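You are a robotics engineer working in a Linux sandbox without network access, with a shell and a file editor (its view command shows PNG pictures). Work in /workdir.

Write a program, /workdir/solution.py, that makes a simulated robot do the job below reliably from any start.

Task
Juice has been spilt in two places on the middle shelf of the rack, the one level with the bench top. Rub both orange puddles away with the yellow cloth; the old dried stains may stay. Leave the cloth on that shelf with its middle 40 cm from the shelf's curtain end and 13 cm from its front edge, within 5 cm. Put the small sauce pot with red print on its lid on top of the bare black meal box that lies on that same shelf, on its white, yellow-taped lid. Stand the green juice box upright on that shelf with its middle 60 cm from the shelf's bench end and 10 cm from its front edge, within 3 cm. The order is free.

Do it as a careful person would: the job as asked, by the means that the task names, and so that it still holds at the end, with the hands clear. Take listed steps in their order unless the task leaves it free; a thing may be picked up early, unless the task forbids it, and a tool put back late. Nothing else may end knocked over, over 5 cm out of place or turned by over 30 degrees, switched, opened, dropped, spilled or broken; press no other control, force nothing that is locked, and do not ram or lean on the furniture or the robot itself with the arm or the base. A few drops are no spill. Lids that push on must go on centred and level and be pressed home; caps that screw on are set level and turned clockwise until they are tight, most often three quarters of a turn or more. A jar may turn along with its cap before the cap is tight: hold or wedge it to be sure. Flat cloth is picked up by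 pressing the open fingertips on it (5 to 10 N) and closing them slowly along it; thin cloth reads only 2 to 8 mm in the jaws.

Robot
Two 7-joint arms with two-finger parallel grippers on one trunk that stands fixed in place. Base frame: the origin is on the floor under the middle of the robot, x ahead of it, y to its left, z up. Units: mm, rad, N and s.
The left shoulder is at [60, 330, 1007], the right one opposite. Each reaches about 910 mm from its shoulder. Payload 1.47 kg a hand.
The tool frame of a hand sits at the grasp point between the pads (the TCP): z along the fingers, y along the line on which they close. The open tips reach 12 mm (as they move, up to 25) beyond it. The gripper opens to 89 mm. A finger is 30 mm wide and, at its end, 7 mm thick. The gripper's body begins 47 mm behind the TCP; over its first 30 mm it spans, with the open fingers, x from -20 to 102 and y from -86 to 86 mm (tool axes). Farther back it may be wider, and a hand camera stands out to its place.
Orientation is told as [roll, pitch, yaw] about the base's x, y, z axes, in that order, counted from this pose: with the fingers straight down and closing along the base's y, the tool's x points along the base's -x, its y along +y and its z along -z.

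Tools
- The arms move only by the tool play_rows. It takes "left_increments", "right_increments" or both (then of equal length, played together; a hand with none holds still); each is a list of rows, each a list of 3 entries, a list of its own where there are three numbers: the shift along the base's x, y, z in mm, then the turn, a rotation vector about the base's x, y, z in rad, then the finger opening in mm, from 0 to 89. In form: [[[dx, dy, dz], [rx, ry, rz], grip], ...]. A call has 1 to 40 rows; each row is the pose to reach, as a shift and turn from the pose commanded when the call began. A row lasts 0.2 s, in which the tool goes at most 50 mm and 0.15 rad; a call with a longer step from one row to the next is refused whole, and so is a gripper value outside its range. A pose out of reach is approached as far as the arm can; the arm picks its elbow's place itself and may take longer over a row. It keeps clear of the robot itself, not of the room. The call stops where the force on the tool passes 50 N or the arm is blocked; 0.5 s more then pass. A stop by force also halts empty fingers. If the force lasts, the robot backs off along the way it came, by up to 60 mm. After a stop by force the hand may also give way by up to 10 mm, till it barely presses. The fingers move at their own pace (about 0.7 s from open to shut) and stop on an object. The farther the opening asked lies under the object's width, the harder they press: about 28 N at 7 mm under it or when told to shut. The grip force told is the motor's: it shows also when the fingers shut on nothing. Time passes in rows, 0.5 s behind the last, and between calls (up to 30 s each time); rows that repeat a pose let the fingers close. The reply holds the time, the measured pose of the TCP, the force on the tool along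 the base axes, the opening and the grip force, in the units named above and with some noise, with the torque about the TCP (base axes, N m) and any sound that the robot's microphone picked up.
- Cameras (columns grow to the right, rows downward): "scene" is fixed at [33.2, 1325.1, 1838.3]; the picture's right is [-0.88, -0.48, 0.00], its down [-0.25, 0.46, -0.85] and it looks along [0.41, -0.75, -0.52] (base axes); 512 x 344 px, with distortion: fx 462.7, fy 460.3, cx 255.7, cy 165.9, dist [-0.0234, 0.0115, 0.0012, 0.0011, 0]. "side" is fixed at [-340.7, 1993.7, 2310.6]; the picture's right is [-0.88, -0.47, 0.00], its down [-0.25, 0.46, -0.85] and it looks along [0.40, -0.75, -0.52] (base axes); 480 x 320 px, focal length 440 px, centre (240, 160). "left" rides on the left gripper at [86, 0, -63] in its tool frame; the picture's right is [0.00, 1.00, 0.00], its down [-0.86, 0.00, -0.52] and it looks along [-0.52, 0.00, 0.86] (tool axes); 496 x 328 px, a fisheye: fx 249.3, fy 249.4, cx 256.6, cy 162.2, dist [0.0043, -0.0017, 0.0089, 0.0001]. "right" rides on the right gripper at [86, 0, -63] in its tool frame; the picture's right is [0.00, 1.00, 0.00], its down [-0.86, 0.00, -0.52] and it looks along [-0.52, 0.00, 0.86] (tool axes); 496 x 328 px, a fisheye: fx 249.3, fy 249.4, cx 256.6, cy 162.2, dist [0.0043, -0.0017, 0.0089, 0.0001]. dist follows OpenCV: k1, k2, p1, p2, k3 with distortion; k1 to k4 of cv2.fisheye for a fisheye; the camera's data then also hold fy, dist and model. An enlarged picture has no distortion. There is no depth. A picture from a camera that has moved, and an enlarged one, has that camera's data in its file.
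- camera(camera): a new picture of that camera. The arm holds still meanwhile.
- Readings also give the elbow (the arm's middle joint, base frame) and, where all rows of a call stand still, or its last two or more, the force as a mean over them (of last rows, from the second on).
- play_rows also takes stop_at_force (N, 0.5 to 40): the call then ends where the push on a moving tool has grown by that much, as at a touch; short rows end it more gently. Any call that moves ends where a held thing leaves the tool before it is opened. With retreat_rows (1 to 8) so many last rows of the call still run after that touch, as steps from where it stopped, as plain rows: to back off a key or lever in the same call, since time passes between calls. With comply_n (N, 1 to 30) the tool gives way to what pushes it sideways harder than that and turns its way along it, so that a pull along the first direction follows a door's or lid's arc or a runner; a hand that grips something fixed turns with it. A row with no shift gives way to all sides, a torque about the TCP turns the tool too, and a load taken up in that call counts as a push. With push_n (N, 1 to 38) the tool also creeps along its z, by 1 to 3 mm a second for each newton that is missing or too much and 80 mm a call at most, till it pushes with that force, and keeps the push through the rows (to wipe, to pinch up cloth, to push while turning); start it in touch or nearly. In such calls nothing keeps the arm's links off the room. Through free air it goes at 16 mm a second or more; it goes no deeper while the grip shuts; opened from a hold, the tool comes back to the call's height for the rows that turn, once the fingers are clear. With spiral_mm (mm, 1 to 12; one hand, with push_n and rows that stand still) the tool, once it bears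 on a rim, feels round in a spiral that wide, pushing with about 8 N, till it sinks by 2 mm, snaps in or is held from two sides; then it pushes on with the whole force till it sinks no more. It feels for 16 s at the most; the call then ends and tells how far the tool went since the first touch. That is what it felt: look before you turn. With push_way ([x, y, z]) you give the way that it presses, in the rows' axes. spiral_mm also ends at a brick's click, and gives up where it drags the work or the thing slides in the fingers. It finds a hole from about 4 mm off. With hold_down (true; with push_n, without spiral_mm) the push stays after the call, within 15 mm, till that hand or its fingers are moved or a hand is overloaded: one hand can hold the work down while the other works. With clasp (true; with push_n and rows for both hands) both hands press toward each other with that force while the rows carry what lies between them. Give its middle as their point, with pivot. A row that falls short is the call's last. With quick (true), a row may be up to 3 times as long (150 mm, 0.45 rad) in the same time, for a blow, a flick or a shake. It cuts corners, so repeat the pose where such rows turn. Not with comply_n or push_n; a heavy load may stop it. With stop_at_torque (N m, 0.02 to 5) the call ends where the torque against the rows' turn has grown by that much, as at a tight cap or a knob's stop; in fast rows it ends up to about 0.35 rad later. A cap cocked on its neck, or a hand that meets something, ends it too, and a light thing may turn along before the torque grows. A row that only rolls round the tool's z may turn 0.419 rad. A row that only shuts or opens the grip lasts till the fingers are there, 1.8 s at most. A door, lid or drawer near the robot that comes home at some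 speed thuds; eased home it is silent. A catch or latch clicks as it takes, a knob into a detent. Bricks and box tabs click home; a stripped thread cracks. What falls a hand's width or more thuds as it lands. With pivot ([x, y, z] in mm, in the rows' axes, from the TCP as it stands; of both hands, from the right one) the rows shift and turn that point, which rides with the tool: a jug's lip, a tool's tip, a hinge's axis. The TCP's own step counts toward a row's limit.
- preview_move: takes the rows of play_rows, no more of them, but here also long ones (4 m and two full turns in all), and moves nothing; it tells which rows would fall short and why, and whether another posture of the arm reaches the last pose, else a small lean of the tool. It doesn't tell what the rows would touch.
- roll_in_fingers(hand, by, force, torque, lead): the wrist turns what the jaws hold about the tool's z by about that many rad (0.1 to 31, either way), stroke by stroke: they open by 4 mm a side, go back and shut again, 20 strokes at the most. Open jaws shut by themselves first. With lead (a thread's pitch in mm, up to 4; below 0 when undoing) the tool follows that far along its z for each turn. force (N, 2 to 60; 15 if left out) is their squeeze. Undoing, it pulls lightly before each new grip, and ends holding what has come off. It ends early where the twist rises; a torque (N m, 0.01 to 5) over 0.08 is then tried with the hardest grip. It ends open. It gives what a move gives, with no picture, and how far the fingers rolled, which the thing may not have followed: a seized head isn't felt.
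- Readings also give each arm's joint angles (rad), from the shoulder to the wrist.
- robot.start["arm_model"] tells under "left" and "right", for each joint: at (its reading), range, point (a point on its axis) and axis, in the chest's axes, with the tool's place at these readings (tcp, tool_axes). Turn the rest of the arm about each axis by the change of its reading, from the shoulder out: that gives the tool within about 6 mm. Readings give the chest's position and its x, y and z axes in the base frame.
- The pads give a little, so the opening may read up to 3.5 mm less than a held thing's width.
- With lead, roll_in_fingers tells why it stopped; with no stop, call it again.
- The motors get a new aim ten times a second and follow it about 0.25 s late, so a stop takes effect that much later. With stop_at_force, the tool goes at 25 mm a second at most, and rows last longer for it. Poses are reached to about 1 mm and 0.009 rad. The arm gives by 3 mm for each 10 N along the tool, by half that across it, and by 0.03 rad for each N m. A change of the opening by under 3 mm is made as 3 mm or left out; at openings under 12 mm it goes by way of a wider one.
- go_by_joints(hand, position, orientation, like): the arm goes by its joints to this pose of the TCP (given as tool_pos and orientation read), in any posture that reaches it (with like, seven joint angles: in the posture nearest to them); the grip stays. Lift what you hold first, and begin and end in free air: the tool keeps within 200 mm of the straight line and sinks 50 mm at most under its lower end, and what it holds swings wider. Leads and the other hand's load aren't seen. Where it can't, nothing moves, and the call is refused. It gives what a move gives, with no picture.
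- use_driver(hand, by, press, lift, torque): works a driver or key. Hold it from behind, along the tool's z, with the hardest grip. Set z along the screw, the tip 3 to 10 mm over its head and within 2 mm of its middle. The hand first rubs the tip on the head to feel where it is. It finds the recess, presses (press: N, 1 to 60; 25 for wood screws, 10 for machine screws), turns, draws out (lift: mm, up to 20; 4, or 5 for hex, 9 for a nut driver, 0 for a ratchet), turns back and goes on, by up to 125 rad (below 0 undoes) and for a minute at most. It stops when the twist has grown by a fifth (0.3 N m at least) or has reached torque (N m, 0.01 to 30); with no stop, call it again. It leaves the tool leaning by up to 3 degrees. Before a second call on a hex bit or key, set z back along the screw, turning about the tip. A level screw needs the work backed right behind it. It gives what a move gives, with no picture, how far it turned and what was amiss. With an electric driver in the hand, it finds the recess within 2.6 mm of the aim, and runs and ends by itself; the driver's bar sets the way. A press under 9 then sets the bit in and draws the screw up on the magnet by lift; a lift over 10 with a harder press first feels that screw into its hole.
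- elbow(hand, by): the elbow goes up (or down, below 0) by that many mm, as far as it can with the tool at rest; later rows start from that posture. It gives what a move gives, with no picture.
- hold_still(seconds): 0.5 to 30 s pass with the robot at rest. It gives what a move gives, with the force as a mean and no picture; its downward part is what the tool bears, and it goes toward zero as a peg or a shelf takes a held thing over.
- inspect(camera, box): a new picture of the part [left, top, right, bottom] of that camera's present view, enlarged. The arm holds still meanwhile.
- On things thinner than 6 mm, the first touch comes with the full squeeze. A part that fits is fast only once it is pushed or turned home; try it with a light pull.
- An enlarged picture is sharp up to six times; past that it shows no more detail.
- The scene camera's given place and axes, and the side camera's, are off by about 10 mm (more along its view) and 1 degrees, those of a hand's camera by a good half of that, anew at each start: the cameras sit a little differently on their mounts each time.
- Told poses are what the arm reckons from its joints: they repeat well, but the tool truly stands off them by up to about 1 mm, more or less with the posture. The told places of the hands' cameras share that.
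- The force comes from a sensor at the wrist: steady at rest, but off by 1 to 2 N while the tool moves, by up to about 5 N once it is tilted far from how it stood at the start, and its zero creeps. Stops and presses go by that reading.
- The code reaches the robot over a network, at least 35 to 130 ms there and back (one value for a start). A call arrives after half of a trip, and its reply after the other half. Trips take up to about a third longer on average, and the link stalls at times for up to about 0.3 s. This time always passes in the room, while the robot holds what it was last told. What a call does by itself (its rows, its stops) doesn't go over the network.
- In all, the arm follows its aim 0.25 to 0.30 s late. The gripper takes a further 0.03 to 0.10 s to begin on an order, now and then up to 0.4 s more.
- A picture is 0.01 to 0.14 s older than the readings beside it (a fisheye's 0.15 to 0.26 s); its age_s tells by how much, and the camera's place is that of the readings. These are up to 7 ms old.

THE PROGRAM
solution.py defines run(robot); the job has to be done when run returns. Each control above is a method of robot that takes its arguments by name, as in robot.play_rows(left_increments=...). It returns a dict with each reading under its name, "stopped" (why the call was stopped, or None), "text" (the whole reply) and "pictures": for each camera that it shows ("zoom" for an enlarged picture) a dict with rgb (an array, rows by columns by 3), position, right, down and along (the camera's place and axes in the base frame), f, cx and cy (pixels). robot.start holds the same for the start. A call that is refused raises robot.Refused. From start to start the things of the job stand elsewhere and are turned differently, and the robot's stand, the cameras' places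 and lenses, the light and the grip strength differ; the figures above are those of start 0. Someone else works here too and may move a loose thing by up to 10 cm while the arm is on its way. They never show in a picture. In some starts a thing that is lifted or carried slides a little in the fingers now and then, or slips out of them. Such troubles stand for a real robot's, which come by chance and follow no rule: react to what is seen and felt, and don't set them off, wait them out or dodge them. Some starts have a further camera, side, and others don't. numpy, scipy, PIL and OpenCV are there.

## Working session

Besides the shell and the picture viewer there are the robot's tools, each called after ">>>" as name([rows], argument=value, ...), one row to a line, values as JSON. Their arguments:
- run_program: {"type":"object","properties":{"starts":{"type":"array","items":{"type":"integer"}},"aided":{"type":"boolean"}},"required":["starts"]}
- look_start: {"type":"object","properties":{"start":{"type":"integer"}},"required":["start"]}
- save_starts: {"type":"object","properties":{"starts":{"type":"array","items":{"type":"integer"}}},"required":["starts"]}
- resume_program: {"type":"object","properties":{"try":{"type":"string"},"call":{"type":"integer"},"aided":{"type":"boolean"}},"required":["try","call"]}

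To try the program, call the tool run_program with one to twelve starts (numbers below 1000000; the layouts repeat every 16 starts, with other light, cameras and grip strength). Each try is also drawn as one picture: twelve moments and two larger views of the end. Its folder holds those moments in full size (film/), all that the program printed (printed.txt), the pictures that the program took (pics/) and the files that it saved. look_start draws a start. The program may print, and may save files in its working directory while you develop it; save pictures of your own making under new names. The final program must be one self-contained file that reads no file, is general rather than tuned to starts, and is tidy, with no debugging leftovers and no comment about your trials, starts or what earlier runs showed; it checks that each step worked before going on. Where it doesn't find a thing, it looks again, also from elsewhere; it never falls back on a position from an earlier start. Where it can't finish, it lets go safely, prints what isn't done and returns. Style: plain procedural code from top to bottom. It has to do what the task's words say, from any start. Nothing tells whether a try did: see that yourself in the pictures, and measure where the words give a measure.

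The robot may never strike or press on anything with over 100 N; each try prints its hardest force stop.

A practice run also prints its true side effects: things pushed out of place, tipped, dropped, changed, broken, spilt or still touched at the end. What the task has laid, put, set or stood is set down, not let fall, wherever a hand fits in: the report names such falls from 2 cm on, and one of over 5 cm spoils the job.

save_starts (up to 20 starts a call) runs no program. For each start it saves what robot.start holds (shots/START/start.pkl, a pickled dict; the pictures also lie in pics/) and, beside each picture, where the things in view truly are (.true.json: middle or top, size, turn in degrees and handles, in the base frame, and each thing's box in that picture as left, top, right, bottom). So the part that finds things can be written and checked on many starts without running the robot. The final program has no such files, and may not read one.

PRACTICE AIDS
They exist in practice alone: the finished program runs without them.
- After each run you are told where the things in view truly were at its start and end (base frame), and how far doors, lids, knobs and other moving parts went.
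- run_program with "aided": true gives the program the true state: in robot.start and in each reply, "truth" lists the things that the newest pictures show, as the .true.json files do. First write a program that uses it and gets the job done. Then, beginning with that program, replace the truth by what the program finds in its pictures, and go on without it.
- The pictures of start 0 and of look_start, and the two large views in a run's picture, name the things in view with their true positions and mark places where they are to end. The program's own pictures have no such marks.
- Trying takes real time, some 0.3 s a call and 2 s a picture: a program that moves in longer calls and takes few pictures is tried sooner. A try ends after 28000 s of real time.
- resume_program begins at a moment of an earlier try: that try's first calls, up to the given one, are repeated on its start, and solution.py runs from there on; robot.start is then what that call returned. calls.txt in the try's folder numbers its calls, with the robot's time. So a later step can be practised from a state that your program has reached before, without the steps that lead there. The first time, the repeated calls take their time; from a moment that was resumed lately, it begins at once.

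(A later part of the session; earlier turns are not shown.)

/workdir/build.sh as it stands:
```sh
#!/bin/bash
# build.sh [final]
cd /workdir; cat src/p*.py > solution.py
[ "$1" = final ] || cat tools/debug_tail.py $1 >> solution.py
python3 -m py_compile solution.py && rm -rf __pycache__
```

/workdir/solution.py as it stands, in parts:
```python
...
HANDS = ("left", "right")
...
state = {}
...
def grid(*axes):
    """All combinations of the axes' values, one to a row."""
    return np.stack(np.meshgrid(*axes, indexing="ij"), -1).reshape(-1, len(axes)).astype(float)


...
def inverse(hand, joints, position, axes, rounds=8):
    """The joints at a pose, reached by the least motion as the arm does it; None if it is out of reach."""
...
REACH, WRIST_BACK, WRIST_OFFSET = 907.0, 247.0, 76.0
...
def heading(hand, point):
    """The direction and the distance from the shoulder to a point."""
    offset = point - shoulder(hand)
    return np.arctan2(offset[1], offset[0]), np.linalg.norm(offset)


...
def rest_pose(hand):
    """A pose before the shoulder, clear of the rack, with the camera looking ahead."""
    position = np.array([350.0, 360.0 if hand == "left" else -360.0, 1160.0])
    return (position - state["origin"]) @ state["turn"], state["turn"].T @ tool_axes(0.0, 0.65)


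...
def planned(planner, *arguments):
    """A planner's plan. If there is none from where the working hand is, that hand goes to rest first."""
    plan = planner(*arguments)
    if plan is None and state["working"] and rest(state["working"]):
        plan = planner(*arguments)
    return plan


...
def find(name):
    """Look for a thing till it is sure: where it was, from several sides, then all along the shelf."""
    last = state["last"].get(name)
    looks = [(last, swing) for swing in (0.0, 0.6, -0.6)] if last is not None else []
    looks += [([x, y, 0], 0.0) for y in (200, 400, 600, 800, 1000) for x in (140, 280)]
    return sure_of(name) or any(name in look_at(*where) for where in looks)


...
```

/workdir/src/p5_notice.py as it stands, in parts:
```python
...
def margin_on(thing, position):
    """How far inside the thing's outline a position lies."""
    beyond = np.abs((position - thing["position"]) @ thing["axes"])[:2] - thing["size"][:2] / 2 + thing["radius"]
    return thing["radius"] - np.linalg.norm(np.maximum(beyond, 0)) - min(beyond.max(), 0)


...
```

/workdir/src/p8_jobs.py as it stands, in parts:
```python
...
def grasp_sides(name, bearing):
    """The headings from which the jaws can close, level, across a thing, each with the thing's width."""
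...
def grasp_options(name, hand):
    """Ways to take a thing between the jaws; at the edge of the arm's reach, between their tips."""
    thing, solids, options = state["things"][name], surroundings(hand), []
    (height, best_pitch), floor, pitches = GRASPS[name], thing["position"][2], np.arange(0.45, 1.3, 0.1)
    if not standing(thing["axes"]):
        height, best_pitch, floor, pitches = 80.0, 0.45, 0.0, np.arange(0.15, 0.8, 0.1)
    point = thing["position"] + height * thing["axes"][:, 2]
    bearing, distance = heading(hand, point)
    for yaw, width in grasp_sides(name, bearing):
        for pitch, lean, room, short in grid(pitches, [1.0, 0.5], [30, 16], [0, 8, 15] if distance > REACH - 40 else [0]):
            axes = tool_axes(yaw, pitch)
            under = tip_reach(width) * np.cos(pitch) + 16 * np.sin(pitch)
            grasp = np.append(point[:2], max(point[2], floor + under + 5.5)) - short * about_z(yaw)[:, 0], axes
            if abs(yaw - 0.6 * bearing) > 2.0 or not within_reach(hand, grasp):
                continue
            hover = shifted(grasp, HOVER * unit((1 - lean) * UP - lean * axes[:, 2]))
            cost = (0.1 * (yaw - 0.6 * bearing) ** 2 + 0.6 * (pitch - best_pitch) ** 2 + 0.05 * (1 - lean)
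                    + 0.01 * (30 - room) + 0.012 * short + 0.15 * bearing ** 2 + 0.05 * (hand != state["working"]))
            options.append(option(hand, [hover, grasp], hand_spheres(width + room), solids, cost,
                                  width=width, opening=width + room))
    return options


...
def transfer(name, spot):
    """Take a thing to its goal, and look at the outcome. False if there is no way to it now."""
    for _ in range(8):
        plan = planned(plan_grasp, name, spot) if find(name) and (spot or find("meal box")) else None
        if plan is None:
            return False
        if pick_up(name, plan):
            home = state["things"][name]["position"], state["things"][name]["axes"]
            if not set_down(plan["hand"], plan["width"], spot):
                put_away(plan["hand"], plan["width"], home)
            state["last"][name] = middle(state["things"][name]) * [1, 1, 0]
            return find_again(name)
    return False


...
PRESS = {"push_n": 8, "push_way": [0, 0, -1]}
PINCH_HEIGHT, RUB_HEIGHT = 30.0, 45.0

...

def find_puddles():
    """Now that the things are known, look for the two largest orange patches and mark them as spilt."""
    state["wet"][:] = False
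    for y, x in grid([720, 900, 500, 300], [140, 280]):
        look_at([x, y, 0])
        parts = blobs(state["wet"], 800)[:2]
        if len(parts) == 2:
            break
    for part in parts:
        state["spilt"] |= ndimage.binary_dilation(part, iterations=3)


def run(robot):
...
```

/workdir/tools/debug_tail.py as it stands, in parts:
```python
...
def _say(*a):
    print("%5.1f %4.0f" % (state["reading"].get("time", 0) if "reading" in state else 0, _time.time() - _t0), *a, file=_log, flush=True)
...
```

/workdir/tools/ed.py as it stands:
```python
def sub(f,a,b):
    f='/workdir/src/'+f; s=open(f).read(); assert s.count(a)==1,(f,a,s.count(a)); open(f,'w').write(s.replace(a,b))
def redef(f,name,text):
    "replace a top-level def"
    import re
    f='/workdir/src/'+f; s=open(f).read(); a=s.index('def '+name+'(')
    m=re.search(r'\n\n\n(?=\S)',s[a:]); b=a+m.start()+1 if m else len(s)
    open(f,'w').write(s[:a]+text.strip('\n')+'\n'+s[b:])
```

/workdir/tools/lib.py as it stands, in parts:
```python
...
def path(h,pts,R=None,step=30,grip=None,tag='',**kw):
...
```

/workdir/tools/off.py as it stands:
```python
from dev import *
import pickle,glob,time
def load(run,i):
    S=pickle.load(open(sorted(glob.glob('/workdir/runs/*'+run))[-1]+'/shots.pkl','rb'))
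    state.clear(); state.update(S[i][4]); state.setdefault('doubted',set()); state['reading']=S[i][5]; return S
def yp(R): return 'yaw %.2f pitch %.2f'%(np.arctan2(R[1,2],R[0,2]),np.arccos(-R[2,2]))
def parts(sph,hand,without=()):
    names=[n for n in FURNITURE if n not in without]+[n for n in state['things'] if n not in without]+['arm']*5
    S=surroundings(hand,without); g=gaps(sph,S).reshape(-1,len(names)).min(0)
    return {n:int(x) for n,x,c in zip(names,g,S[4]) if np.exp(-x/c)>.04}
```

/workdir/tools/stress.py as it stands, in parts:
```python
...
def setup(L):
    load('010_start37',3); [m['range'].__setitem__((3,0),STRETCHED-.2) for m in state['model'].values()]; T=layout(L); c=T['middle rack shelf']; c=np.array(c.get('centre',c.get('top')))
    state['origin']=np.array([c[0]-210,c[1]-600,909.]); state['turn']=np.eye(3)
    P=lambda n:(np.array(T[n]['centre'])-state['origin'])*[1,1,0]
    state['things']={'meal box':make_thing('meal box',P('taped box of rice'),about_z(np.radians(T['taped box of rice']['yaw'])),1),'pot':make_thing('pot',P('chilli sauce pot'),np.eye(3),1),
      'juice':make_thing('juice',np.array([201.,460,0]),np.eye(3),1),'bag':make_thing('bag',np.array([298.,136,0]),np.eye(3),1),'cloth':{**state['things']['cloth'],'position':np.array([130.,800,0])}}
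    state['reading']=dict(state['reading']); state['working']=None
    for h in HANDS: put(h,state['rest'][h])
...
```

```bash
cd /workdir/tools && sed 's/STRETCHED-.2/-0.05/' stress.py > stress2.py && timeout 570 python3 stress2.py pot '[9,17,21,40,41,43]' all; rm stress2.py
```

```text
9 L9 [368. 488.]  NOASIDE | ok l g0.32 p0.06 14
17 L1 [329. 281.]  NOASIDE | ok l g0.33 p0.07 16
21 L5 [194. 121.]  NOASIDE | ok l g0.30 p0.07 36
40 L8 [285. 279.]  aside [100. 600.]: ok r g0.32 p0.06 / ok l g1.47 p0.32 out[] 24
41 L9 [388. 600.]  NOASIDE | ok l g0.32 p0.06 14
43 L11 [390. 317.]  NOASIDE | ok l g0.33 p0.07 16
6 tried; listed 6 max time 36
```

```bash
cd /workdir && ./build.sh final && awk 'length > 120 {print FILENAME": "FNR": "length": "$0}' src/*.py; python3 -m pyflakes solution.py 2>&1 | head; python3 - <<'EOF'
import ast,re
s=open('/workdir/solution.py').read(); t=ast.parse(s)
names=[n.name for n in t.body if isinstance(n,ast.FunctionDef)]+[x.id for n in t.body if isinstance(n,ast.Assign) for tt in n.targets for x in ast.walk(tt) if isinstance(x,ast.Name)]
print([n for n in names if len(re.findall(r'\b'+n+r'\b',s))<2])
for f in t.body:
    if isinstance(f,ast.FunctionDef):
        st={x.id for x in ast.walk(f) if isinstance(x,ast.Name) and isinstance(x.ctx,ast.Store)}|{a.arg for a in f.args.args}
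        ld={x.id for x in ast.walk(f) if isinstance(x,ast.Name) and isinstance(x.ctx,ast.Load)}
        if st-ld-{'_'}: print(f.name,st-ld-{'_'})
print(len(s.split('\n')))
EOF
```

```text
src/p8_jobs.py: 37: 122:         for pitch, lean, room, short in grid(pitches, [1.0, 0.5], [30, 16], [0, 8, 15] if distance > REACH - 40 else [0]):
src/p8_jobs.py: 379: 121:     state["rest"] = {hand: inverse(hand, np.array([0, -0.5, 0, 2.2, 0, 0.8, 0]), *rest_pose(hand), 40) for hand in HANDS}
python3.13: No module named pyflakes
['run', 'PINCH_HEIGHT']
1503
```

```bash
cd /workdir && cat > /tmp/e6.py <<'EOF'
import sys; sys.path.insert(0,'/workdir/tools')
from ed import *
sub('p8_jobs.py','PINCH_HEIGHT, RUB_HEIGHT = 30.0, 45.0','RUB_HEIGHT = 45.0')
sub('p8_jobs.py','''    bearing, distance = heading(hand, point)
    for yaw, width in grasp_sides(name, bearing):
        for pitch, lean, room, short in grid(pitches, [1.0, 0.5], [30, 16], [0, 8, 15] if distance > REACH - 40 else [0]):
''','''    bearing, distance = heading(hand, point)
    shorts = [0, 8, 15] if distance > REACH - 40 else [0]
    for yaw, width in grasp_sides(name, bearing):
        for pitch, lean, room, short in grid(pitches, [1.0, 0.5], [30, 16], shorts):
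''')
sub('p8_jobs.py','''    state["rest"] = {hand: inverse(hand, np.array([0, -0.5, 0, 2.2, 0, 0.8, 0]), *rest_pose(hand), 40) for hand in HANDS}
''','''    folded = np.array([0, -0.5, 0, 2.2, 0, 0.8, 0])
    state["rest"] = {hand: inverse(hand, folded, *rest_pose(hand), 40) for hand in HANDS}
''')
sub('p8_jobs.py','''    for _ in range(8):
        plan = planned(plan_grasp, name, spot) if find(name) and (spot or find("meal box")) else None
''','''    needed = [name] if spot else [name, "meal box", name]
    for _ in range(8):
        plan = planned(plan_grasp, name, spot) if all(map(find, needed)) and all(map(sure_of, needed)) else None
''')
sub('p8_jobs.py','''"""Now that the things are known, look for the two largest orange patches and mark them as spilt."""''','''"""Look for the two largest orange patches and mark them as spilt. True if there are two."""''')
sub('p8_jobs.py','''        state["spilt"] |= ndimage.binary_dilation(part, iterations=3)
''','''        state["spilt"] |= ndimage.binary_dilation(part, iterations=3)
    return len(parts) == 2
''')
sub('p8_jobs.py','''    find_puddles()
    steps''','''    if not find_puddles():
        print("Not done: the two puddles were not both found.")
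    steps''')
EOF
python3 /tmp/e6.py; ./build.sh final; mkdir -p bak/022; cp src/* bak/022/; cp solution.py bak/022/solution_final.py; grep -n '#' solution.py | grep -v -- '-----' | cut -c1-160; grep -n -E 'open\(|pickle|truth|import ' solution.py; md5sum solution.py
```

```text
14:# The rack.
18:# Where the juice box and the cloth are to end.
21:# What the program knows: the shelf frame, the cameras' mounts, the things, and what the robot is doing.
222:# The elbow's angle with the arm all but stretched. It is not to bend through to the other side.
310:# For each thing: the size of the block that holds it, and the radius of that block's upright edges.
536:# The poses to try for each thing: the colour that points to it, that colour's height, the spacing and the turns.
542:# The juice box fallen on a wide face or a narrow one: the height of its axis, and its axes with the cap toward x.
616:# The likeness from which on a fit counts as the thing.
745:# A way or a grasp whose cost passes this is too tight to be tried.
1068:# For each thing: the height of the grasp on its axis and the hand's best pitch; how high it is carried.
6:import cv2
7:import numpy as np
8:from scipy import ndimage
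9:from scipy.spatial.transform import Rotation
a4921fd99a8903b31dfb0b4612a1f6a3  solution.py
```

```bash
cd /workdir && cat tools/potonly.py && cat tools/potonly.py > tools/movedbox.py && cat >> tools/movedbox.py <<'EOF'

_sd = set_down; _once = []
def set_down(hand, width, spot):
    if not _once and spot is None:
        _once.append(1); b = state["things"]["meal box"]; pot = state["things"]["pot"]["position"]
        r = np.random.default_rng(int(abs(state["robot"].start["left_tool_pos"][0]) * 10))
        while True:
            a = r.random() * 6.283; d = r.uniform(60, 100) * np.array([np.cos(a), np.sin(a), 0]); p = b["position"] + d
            fake = {**b, "position": p}
            if 50 < p[0] < 170 and 130 < p[1] and margin_on(fake, pot) < -45 and margin_on(fake, np.array([201., 460, 0])) < -35: break
        state["things"]["meal box"] = fake; state["last"]["meal box"] = p; _say("BELIEF SHIFTED", d.round())
    return _sd(hand, width, spot)
EOF
./build.sh tools/movedbox.py
```

```text
wiped = juice_placed = lambda: True
```

>>> run_program(starts=[1,3,8,11,13,15], aided=true)

```text
start 1: the program ran to its end; ended at 96 s after 46 calls; force stops 0; side effects: none; picture: runs/022_start1/film.png
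truly, at the start (base frame, mm): cleaning cloth middle [670.0, 349.0, 921.0], its own corners [[591.0, 417.0, 912.0], [588.0, 403.0, 918.0], [580.0, 404.0, 923.0], [600.0, 417.0, 930.0]], 29% lying open; middle rack shelf top [759.0, 150.0, 909.0], turned -90.0 degrees; chilli sauce pot middle [845.0, -121.0, 925.0], turned 62.0 degrees; taped box of rice middle [670.0, -268.0, 934.0], turned -34.0 degrees; juice box middle [750.0, 10.0, 968.0], turned -90.0 degrees; order slip middle [599.0, 44.0, 1479.0], its own corners [[554.0, 89.0, 1351.0], [546.0, 27.0, 1358.0], [641.0, 6.0, 1605.0], [648.0, 62.0, 1593.0]], 44% lying open; bag of order one middle [645.0, -58.0, 1481.0]; lid middle [750.0, 10.0, 1025.0], turned -90.0 degrees; order slip middle [579.0, 328.0, 1456.0], its own corners [[550.0, 336.0, 1334.0], [550.0, 274.0, 1339.0], [626.0, 314.0, 1577.0], [625.0, 373.0, 1572.0]], 37% lying open; bag of order two middle [635.0, 252.0, 1474.0]
truly, at the end (base frame, mm): cleaning cloth middle [670.0, 349.0, 921.0], its own corners [[591.0, 417.0, 912.0], [588.0, 403.0, 918.0], [580.0, 404.0, 923.0], [600.0, 417.0, 930.0]], 29% lying open; middle rack shelf top [759.0, 150.0, 909.0], turned -90.0 degrees; chilli sauce pot middle [670.0, -271.0, 976.0], turned 83.0 degrees; taped box of rice middle [670.0, -268.0, 934.0], turned -34.0 degrees; juice box middle [750.0, 10.0, 968.0], turned -90.0 degrees; order slip middle [579.0, 328.0, 1456.0], its own corners [[550.0, 336.0, 1334.0], [550.0, 274.0, 1339.0], [626.0, 314.0, 1577.0], [625.0, 373.0, 1572.0]], 37% lying open; bag of order two middle [635.0, 252.0, 1474.0]
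truly, parts that move: spray bottle trigger turns from 0 (shut) to 20 (open) degrees: -0 at the start, -0 to -0 on the way, -0 at the end

start 3: the program ran to its end; ended at 102 s after 44 calls; force stops 0; side effects: none; picture: runs/022_start3/film.png
truly, at the start (base frame, mm): cleaning cloth middle [620.0, 400.0, 921.0], its own corners [[541.0, 467.0, 912.0], [538.0, 453.0, 918.0], [530.0, 454.0, 923.0], [550.0, 468.0, 930.0]], 29% lying open; middle rack shelf top [709.0, 200.0, 909.0], turned -90.0 degrees; chilli sauce pot middle [787.0, -34.0, 925.0], turned 146.0 degrees; taped box of rice middle [572.0, -177.0, 934.0], turned 49.0 degrees; juice box middle [700.0, 60.0, 968.0], turned -90.0 degrees; lid middle [700.0, 60.0, 1025.0], turned -90.0 degrees; order slip middle [529.0, 379.0, 1456.0], its own corners [[500.0, 386.0, 1334.0], [500.0, 324.0, 1339.0], [576.0, 364.0, 1577.0], [575.0, 423.0, 1572.0]], 37% lying open; bag of order one middle [595.0, -7.0, 1481.0]; order slip middle [549.0, 94.0, 1479.0], its own corners [[504.0, 139.0, 1351.0], [496.0, 77.0, 1358.0], [591.0, 56.0, 1605.0], [598.0, 112.0, 1593.0]], 44% lying open; bag of order two middle [585.0, 302.0, 1474.0]
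truly, at the end (base frame, mm): cleaning cloth middle [620.0, 400.0, 921.0], its own corners [[541.0, 467.0, 912.0], [538.0, 453.0, 918.0], [530.0, 454.0, 923.0], [550.0, 468.0, 930.0]], 29% lying open; middle rack shelf top [709.0, 200.0, 909.0], turned -90.0 degrees; chilli sauce pot middle [552.0, -182.0, 976.0], turned 159.0 degrees; taped box of rice middle [553.0, -186.0, 934.0], turned 47.0 degrees; juice box middle [700.0, 60.0, 968.0], turned -90.0 degrees; order slip middle [529.0, 379.0, 1456.0], its own corners [[500.0, 386.0, 1334.0], [500.0, 324.0, 1339.0], [576.0, 364.0, 1577.0], [575.0, 423.0, 1572.0]], 37% lying open; bag of order two middle [585.0, 302.0, 1474.0]; order label middle [763.0, -301.0, 1106.0], its own corners [[741.0, -264.0, 1069.0], [757.0, -340.0, 1069.0], [781.0, -340.0, 1144.0], [778.0, -262.0, 1144.0]], 59% lying open
truly, parts that move: spray bottle trigger turns from 0 (shut) to 20 (open) degrees: -0 at the start, -0 to -0 on the way, -0 at the end

start 8: the program ran to its end; ended at 89 s after 41 calls; force stops 0; side effects: none; picture: runs/022_start8/film.png
truly, at the start (base frame, mm): cleaning cloth middle [620.0, 299.0, 921.0], its own corners [[541.0, 367.0, 912.0], [538.0, 353.0, 918.0], [530.0, 354.0, 923.0], [550.0, 367.0, 930.0]], 29% lying open; middle rack shelf top [709.0, 100.0, 909.0], turned -90.0 degrees; chilli sauce pot middle [735.0, -202.0, 925.0], turned -4.0 degrees; taped box of rice middle [585.0, -225.0, 934.0], turned 177.0 degrees; juice box middle [700.0, -40.0, 968.0], turned -90.0 degrees; bag of order one middle [595.0, -108.0, 1481.0]; order slip middle [549.0, -6.0, 1479.0], its own corners [[504.0, 39.0, 1351.0], [496.0, -23.0, 1358.0], [591.0, -44.0, 1605.0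], [598.0, 12.0, 1593.0]], 44% lying open; lid middle [700.0, -40.0, 1025.0], turned -90.0 degrees; order slip middle [529.0, 278.0, 1456.0], its own corners [[500.0, 286.0, 1334.0], [500.0, 224.0, 1339.0], [576.0, 264.0, 1577.0], [575.0, 323.0, 1572.0]], 37% lying open; bag of order two middle [585.0, 202.0, 1474.0]
truly, at the end (base frame, mm): cleaning cloth middle [620.0, 299.0, 921.0], its own corners [[541.0, 367.0, 912.0], [538.0, 353.0, 918.0], [530.0, 354.0, 923.0], [550.0, 367.0, 930.0]], 29% lying open; middle rack shelf top [709.0, 100.0, 909.0], turned -90.0 degrees; chilli sauce pot middle [590.0, -151.0, 976.0], turned 40.0 degrees; taped box of rice middle [587.0, -151.0, 934.0], turned 177.0 degrees; juice box middle [700.0, -40.0, 968.0], turned -90.0 degrees; order slip middle [529.0, 278.0, 1456.0], its own corners [[500.0, 286.0, 1334.0], [500.0, 224.0, 1339.0], [576.0, 264.0, 1577.0], [575.0, 323.0, 1572.0]], 37% lying open; order slip middle [520.0, 612.0, 1421.0], its own corners [[497.0, 649.0, 1272.0], [496.0, 590.0, 1259.0], [566.0, 580.0, 1578.0], [567.0, 646.0, 1577.0]], 27% lying open; bag of order three middle [574.0, 509.0, 1476.0]; bag of order two middle [585.0, 202.0, 1474.0]; order label middle [763.0, -402.0, 1106.0], its own corners [[740.0, -364.0, 1069.0], [757.0, -440.0, 1069.0], [781.0, -440.0, 1144.0], [778.0, -362.0, 1144.0]], 59% lying open
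truly, parts that move: spray bottle trigger turns from 0 (shut) to 20 (open) degrees: -0 at the start, -0 to -0 on the way, -0 at the end

start 11: the program ran to its end; ended at 90 s after 40 calls; force stops 0; side effects: none; picture: runs/022_start11/film.png
truly, at the start (base frame, mm): cleaning cloth middle [670.0, 350.0, 921.0], its own corners [[591.0, 417.0, 912.0], [588.0, 403.0, 918.0], [580.0, 404.0, 923.0], [600.0, 418.0, 930.0]], 29% lying open; middle rack shelf top [759.0, 150.0, 909.0], turned -90.0 degrees; chilli sauce pot middle [848.0, -145.0, 925.0], turned 46.0 degrees; taped box of rice middle [644.0, -243.0, 934.0], turned -117.0 degrees; juice box middle [750.0, 10.0, 968.0], turned -90.0 degrees; order slip middle [579.0, 329.0, 1456.0], its own corners [[550.0, 336.0, 1334.0], [550.0, 274.0, 1339.0], [626.0, 314.0, 1577.0], [625.0, 373.0, 1572.0]], 37% lying open; bag of order two middle [635.0, 252.0, 1474.0]; lid middle [750.0, 10.0, 1025.0], turned -90.0 degrees; order slip middle [599.0, 44.0, 1479.0], its own corners [[554.0, 89.0, 1351.0], [546.0, 27.0, 1358.0], [641.0, 6.0, 1605.0], [648.0, 62.0, 1593.0]], 44% lying open; bag of order one middle [645.0, -57.0, 1481.0]
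truly, at the end (base frame, mm): cleaning cloth middle [670.0, 350.0, 921.0], its own corners [[591.0, 417.0, 912.0], [588.0, 403.0, 918.0], [580.0, 404.0, 923.0], [600.0, 418.0, 930.0]], 29% lying open; middle rack shelf top [759.0, 150.0, 909.0], turned -90.0 degrees; chilli sauce pot middle [646.0, -243.0, 976.0], turned 82.0 degrees; taped box of rice middle [644.0, -243.0, 934.0], turned -117.0 degrees; juice box middle [750.0, 10.0, 968.0], turned -90.0 degrees; order slip middle [579.0, 329.0, 1456.0], its own corners [[550.0, 336.0, 1334.0], [550.0, 274.0, 1339.0], [626.0, 314.0, 1577.0], [625.0, 373.0, 1572.0]], 37% lying open; bag of order two middle [635.0, 252.0, 1474.0]
truly, parts that move: spray bottle trigger turns from 0 (shut) to 20 (open) degrees: -0 at the start, -0 to -0 on the way, -0 at the end

start 13: the program ran to its end; ended at 95 s after 42 calls; force stops 0; side effects: none; picture: runs/022_start13/film.png
truly, at the start (base frame, mm): cleaning cloth middle [620.0, 600.0, 921.0], its own corners [[541.0, 667.0, 912.0], [538.0, 653.0, 918.0], [530.0, 654.0, 923.0], [550.0, 668.0, 930.0]], 29% lying open; middle rack shelf top [709.0, 400.0, 909.0], turned -90.0 degrees; chilli sauce pot middle [546.0, 271.0, 925.0], turned 34.0 degrees; taped box of rice middle [615.0, 1.0, 934.0], turned 179.0 degrees; juice box middle [700.0, 260.0, 968.0], turned -90.0 degrees; order slip middle [529.0, 579.0, 1456.0], its own corners [[500.0, 586.0, 1334.0], [500.0, 524.0, 1339.0], [576.0, 564.0, 1577.0], [575.0, 623.0, 1572.0]], 37% lying open; bag of order two middle [585.0, 502.0, 1474.0]; order slip middle [549.0, 294.0, 1479.0], its own corners [[504.0, 339.0, 1351.0], [496.0, 277.0, 1358.0], [591.0, 256.0, 1605.0], [598.0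, 312.0, 1593.0]], 44% lying open; bag of order one middle [595.0, 193.0, 1481.0]; lid middle [700.0, 260.0, 1025.0], turned -90.0 degrees
truly, at the end (base frame, mm): cleaning cloth middle [620.0, 600.0, 921.0], its own corners [[541.0, 667.0, 912.0], [538.0, 653.0, 918.0], [530.0, 654.0, 923.0], [550.0, 668.0, 930.0]], 29% lying open; middle rack shelf top [709.0, 400.0, 909.0], turned -90.0 degrees; chilli sauce pot middle [612.0, -34.0, 976.0], turned 13.0 degrees; taped box of rice middle [616.0, -37.0, 934.0], turned 173.0 degrees; juice box middle [700.0, 260.0, 968.0], turned -90.0 degrees; order slip middle [549.0, 294.0, 1479.0], its own corners [[504.0, 339.0, 1351.0], [496.0, 277.0, 1358.0], [591.0, 256.0, 1605.0], [598.0, 312.0, 1593.0]], 44% lying open; lid middle [700.0, 260.0, 1025.0], turned -90.0 degrees; bag of order two middle [585.0, 502.0, 1474.0]; order slip middle [529.0, 579.0, 1456.0], its own corners [[500.0, 586.0, 1334.0], [500.0, 524.0, 1339.0], [576.0, 564.0, 1577.0], [575.0, 623.0, 1572.0]], 37% lying open; bag of order one middle [595.0, 193.0, 1481.0]
truly, parts that move: spray bottle trigger turns from 0 (shut) to 20 (open) degrees: -0 at the start, -0 to -0 on the way, -0 at the end

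start 15: the program ran to its end; ended at 100 s after 50 calls; force stops 0; side effects: none; picture: runs/022_start15/film.png
truly, at the start (base frame, mm): cleaning cloth middle [720.0, 499.0, 921.0], its own corners [[641.0, 567.0, 912.0], [638.0, 553.0, 918.0], [631.0, 554.0, 923.0], [650.0, 567.0, 930.0]], 29% lying open; middle rack shelf top [809.0, 300.0, 909.0], turned -90.0 degrees; chilli sauce pot middle [655.0, -137.0, 925.0], turned -175.0 degrees; taped box of rice middle [721.0, 5.0, 934.0], turned 154.0 degrees; juice box middle [800.0, 160.0, 968.0], turned -90.0 degrees; order slip middle [629.0, 478.0, 1456.0], its own corners [[600.0, 486.0, 1334.0], [600.0, 424.0, 1339.0], [676.0, 464.0, 1577.0], [675.0, 523.0, 1572.0]], 37% lying open; bag of order two middle [685.0, 402.0, 1474.0]; bag of order one middle [695.0, 92.0, 1481.0]
truly, at the end (base frame, mm): cleaning cloth middle [720.0, 499.0, 921.0], its own corners [[641.0, 567.0, 912.0], [638.0, 553.0, 918.0], [631.0, 554.0, 923.0], [650.0, 567.0, 930.0]], 29% lying open; middle rack shelf top [809.0, 300.0, 909.0], turned -90.0 degrees; chilli sauce pot middle [724.0, 4.0, 976.0], turned -159.0 degrees; taped box of rice middle [721.0, 5.0, 934.0], turned 154.0 degrees; juice box middle [800.0, 160.0, 968.0], turned -90.0 degrees; order slip middle [629.0, 478.0, 1456.0], its own corners [[600.0, 486.0, 1334.0], [600.0, 424.0, 1339.0], [676.0, 464.0, 1577.0], [675.0, 523.0, 1572.0]], 37% lying open
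```

```bash
cd /workdir && for s in 1 3 8 11 13 15; do echo == $s; sed -n '/BELIEF/,/<set_down/p' runs/022_start$s/log.txt | grep -E 'BELIEF|look|truth|NO OP|stopped' | sed -E 's/ [jbc]\([^)]*\)//g; s/wet.*//; s/clean\([^)]*\)//; s/juice\([^)]*\)//; s/stopped.*//' | cut -c1-120; done; sed -n '/>transfer/,/BELIEF/p' runs/022_start8/log.txt | grep -E 'truth' | cut -c1-160
```

```text
== 1
 60.5  139 BELIEF SHIFTED [-30.  61.   0.]
 72.5  170   look#9 r mb p(50,243,66,10) m(121,182,0,146) 
 72.5  170     truth  chill(50,243,83,y70.0,t0) taped(121,184,25,y-34.0,t0) 
 75.7  177   look#10 r mb p(81,182,66,23) m(121,182,0,146) 
 75.7  177     truth  chill(81,182,82,y83.0,t0) taped(121,184,25,y-34.0,t0) 
 77.5  182   look#11 r mb p(121,182,66,23) m(121,182,0,146) 
 77.5  182     truth  chill(121,181,82,y83.0,t0) taped(121,184,25,y-34.0,t0) 
 80.8  188    play r 12 [121. 181.  83.] yaw 0.06 pitch 0.75 w 50.8 g 16 F [0.4 0.4 0.3] ['stop_at_force'] 
== 3
 54.2  121 BELIEF SHIFTED [ 12. -78.   0.]
 70.1  164   look#7 r b p(45,145,65,-9) 
 70.1  164     truth  chill(45,146,83,y137.0,t0) taped(53,213,26,y47.0,t0) 
 71.5  168   look#8 r b p(45,146,67,-9) 
 71.5  168     truth  chill(45,146,84,y137.0,t1) taped(53,213,26,y47.0,t0) 
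 74.7  176   look#9 r m p(30,225,65,6) m(54,215,0,48) 
 74.7  176     truth  chill(29,225,82,y152.0,t0) taped(53,213,26,y47.0,t0) 
 77.9  183   look#10 r m p(30,294,66,18) m(52,217,0,47) 
 77.9  183     truth  chill(30,295,83,y165.0,t0) taped(53,213,26,y47.0,t0) 
 80.9  190   look#11 r m p(52,217,66,13) m(52,217,0,47) 
 80.9  190     truth  chill(52,217,83,y159.0,t0) taped(53,213,26,y47.0,t0) 
 84.0  197    play r 12 [ 52. 217.  84.] yaw 0.18 pitch 0.55 w 51.3 g 18 F [ 0.2 -0.3  0.6] ['stop_at_force'] 
== 8
 52.0  123 BELIEF SHIFTED [ 52. -66.   0.]
 60.9  149   look#7 r mb p(98,209,66,26) m(88,343,0,177) 
 60.9  149     truth  chill(98,209,83,y23.0,t0) taped(87,350,26,y177.0,t0) 
 65.1  159   look#8 r mb p(48,343,66,44) m(90,349,0,177) 
 65.1  159     truth  chill(48,344,83,y41.0,t0) taped(87,350,26,y177.0,t0) 
 67.2  164   look#9 r mb p(90,350,66,43) m(90,349,0,177) 
 67.2  164     truth  chill(89,350,83,y40.0,t1) taped(87,350,26,y177.0,t0) 
 70.5  170    play r 12 [ 91. 349.  83.] yaw 0.20 pitch 0.56 w 51.7 g 12 F [-0.7 -0.1  0.8] ['stop_at_force'] 
== 11
 50.5  122 BELIEF SHIFTED [ 8. 73.  0.]
 63.3  153   look#7 r mjb p(60,284,65,31) m(93,207,0,63) 
 63.3  153     truth  chill(60,283,82,y78.0,t0) taped(93,207,26,y-117.0,t0) 
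 66.2  160   look#8 r mb p(54,206,66,35) m(95,206,0,63) 
 66.2  160     truth  chill(54,206,83,y83.0,t0) taped(93,207,26,y-117.0,t0) 
 68.4  166   look#9 r mb p(95,207,66,34) m(95,206,0,63) 
 68.4  166     truth  chill(94,207,83,y82.0,t0) taped(93,207,26,y-117.0,t0) 
 71.8  173    play r 12 [ 95. 207.  83.] yaw 0.09 pitch 0.84 w 51.5 g 13 F [0.4 0.4 1.9] ['stop_at_force'] 
== 13
 55.5  127 BELIEF SHIFTED [ 52. -63.   0.]
 66.9  153   look#7 l b p(127,144,66,-13) 
 66.9  153     truth  chill(125,146,81,y21.0,t0) taped(116,165,24,y173.0,t0) 
 68.1  157   look#8 l b p(127,143,66,-14) 
 68.1  157     truth  chill(125,145,81,y21.0,t0) taped(116,165,24,y173.0,t0) 
 71.0  164   look#9 l mb p(106,223,65,-19) m(117,168,0,-8) 
 71.0  164     truth  chill(104,225,81,y16.0,t0) taped(116,165,24,y173.0,t0) 
 73.6  170   look#10 l mb p(57,248,67,-19) m(115,166,0,-7) 
 73.6  170     truth  chill(55,250,83,y15.0,t0) taped(116,165,24,y173.0,t0) 
 77.0  179   look#11 l b p(115,166,67,-22) m(115,166,0,-7) 
 77.0  179     truth  chill(113,168,81,y13.0,t0) taped(116,165,24,y173.0,t0) 
 80.5  187    play l 12 [114. 166.  84.] yaw -0.37 pitch 0.65 w 51.1 g 13 F [-0.3  0.   0.3] ['stop_at_force'] 
== 15
 67.1  137 BELIEF SHIFTED [ 47. -53.   0.]
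 72.9  152   look#7 r mb p(129,250,66,4) m(117,294,0,151) 
 72.9  152     truth  chill(132,250,83,y-171.0,t0) taped(122,304,26,y154.0,t0) 
 76.0  161   look#8 r mb p(77,294,66,16) m(123,302,0,154) 
 76.0  161     truth  chill(79,294,83,y-159.0,t0) taped(122,304,26,y154.0,t0) 
 78.2  167   look#9 r mjb p(124,303,67,15) m(123,302,0,154) 
 78.2  167     truth  chill(126,303,84,y-160.0,t0) taped(122,304,26,y154.0,t0) 
 81.8  174    play r 12 [122. 302.  84.] yaw 0.29 pitch 0.76 w 51.7 g 14 F [ 0.5 -0.1  1.2] ['stop_at_force'] 
 45.0  105     truth clean(119,800,13,yNone,tNone) chill(235,299,17,y-4.0,t0) taped(87,350,26,y177.0,t0) juice(200,461,60,y-90.0,t0)
 47.0  110     truth clean(119,800,13,yNone,tNone) chill(235,299,17,y-4.0,t0) taped(87,350,26,y177.0,t0) juice(200,461,60,y-90.0,t0)
```

```bash
cd /workdir && ./build.sh final && md5sum solution.py && tail -32 solution.py
```

```text
a4921fd99a8903b31dfb0b4612a1f6a3  solution.py
        if len(parts) == 2:
            break
    for part in parts:
        state["spilt"] |= ndimage.binary_dilation(part, iterations=3)
    return len(parts) == 2


def run(robot):
    begin(robot)
    if not find_shelf():
        print("Not done: the rack was not found, so nothing was moved.")
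        return
    for name in ("bag", "meal box", "pot", "juice"):
        find(name)
    if not find_puddles():
        print("Not done: the two puddles were not both found.")
    steps = [("wiping the puddles away and leaving the cloth in its place", wiped, wipe),
             ("putting the pot on the meal box", pot_placed, place_pot),
             ("standing the juice box in its place", juice_placed, place_juice)]
    for _ in range(3):
        for _, done, work in steps:
            for _ in range(4):
                if done() or not work():
                    break
        find_again("juice", "pot", "meal box", "cloth")
        if all(done() for _, done, _ in steps):
            break
    if state["working"]:
        withdraw(state["working"])
    for words, done, _ in steps:
        if not done():
            print("Not done:", words)
```

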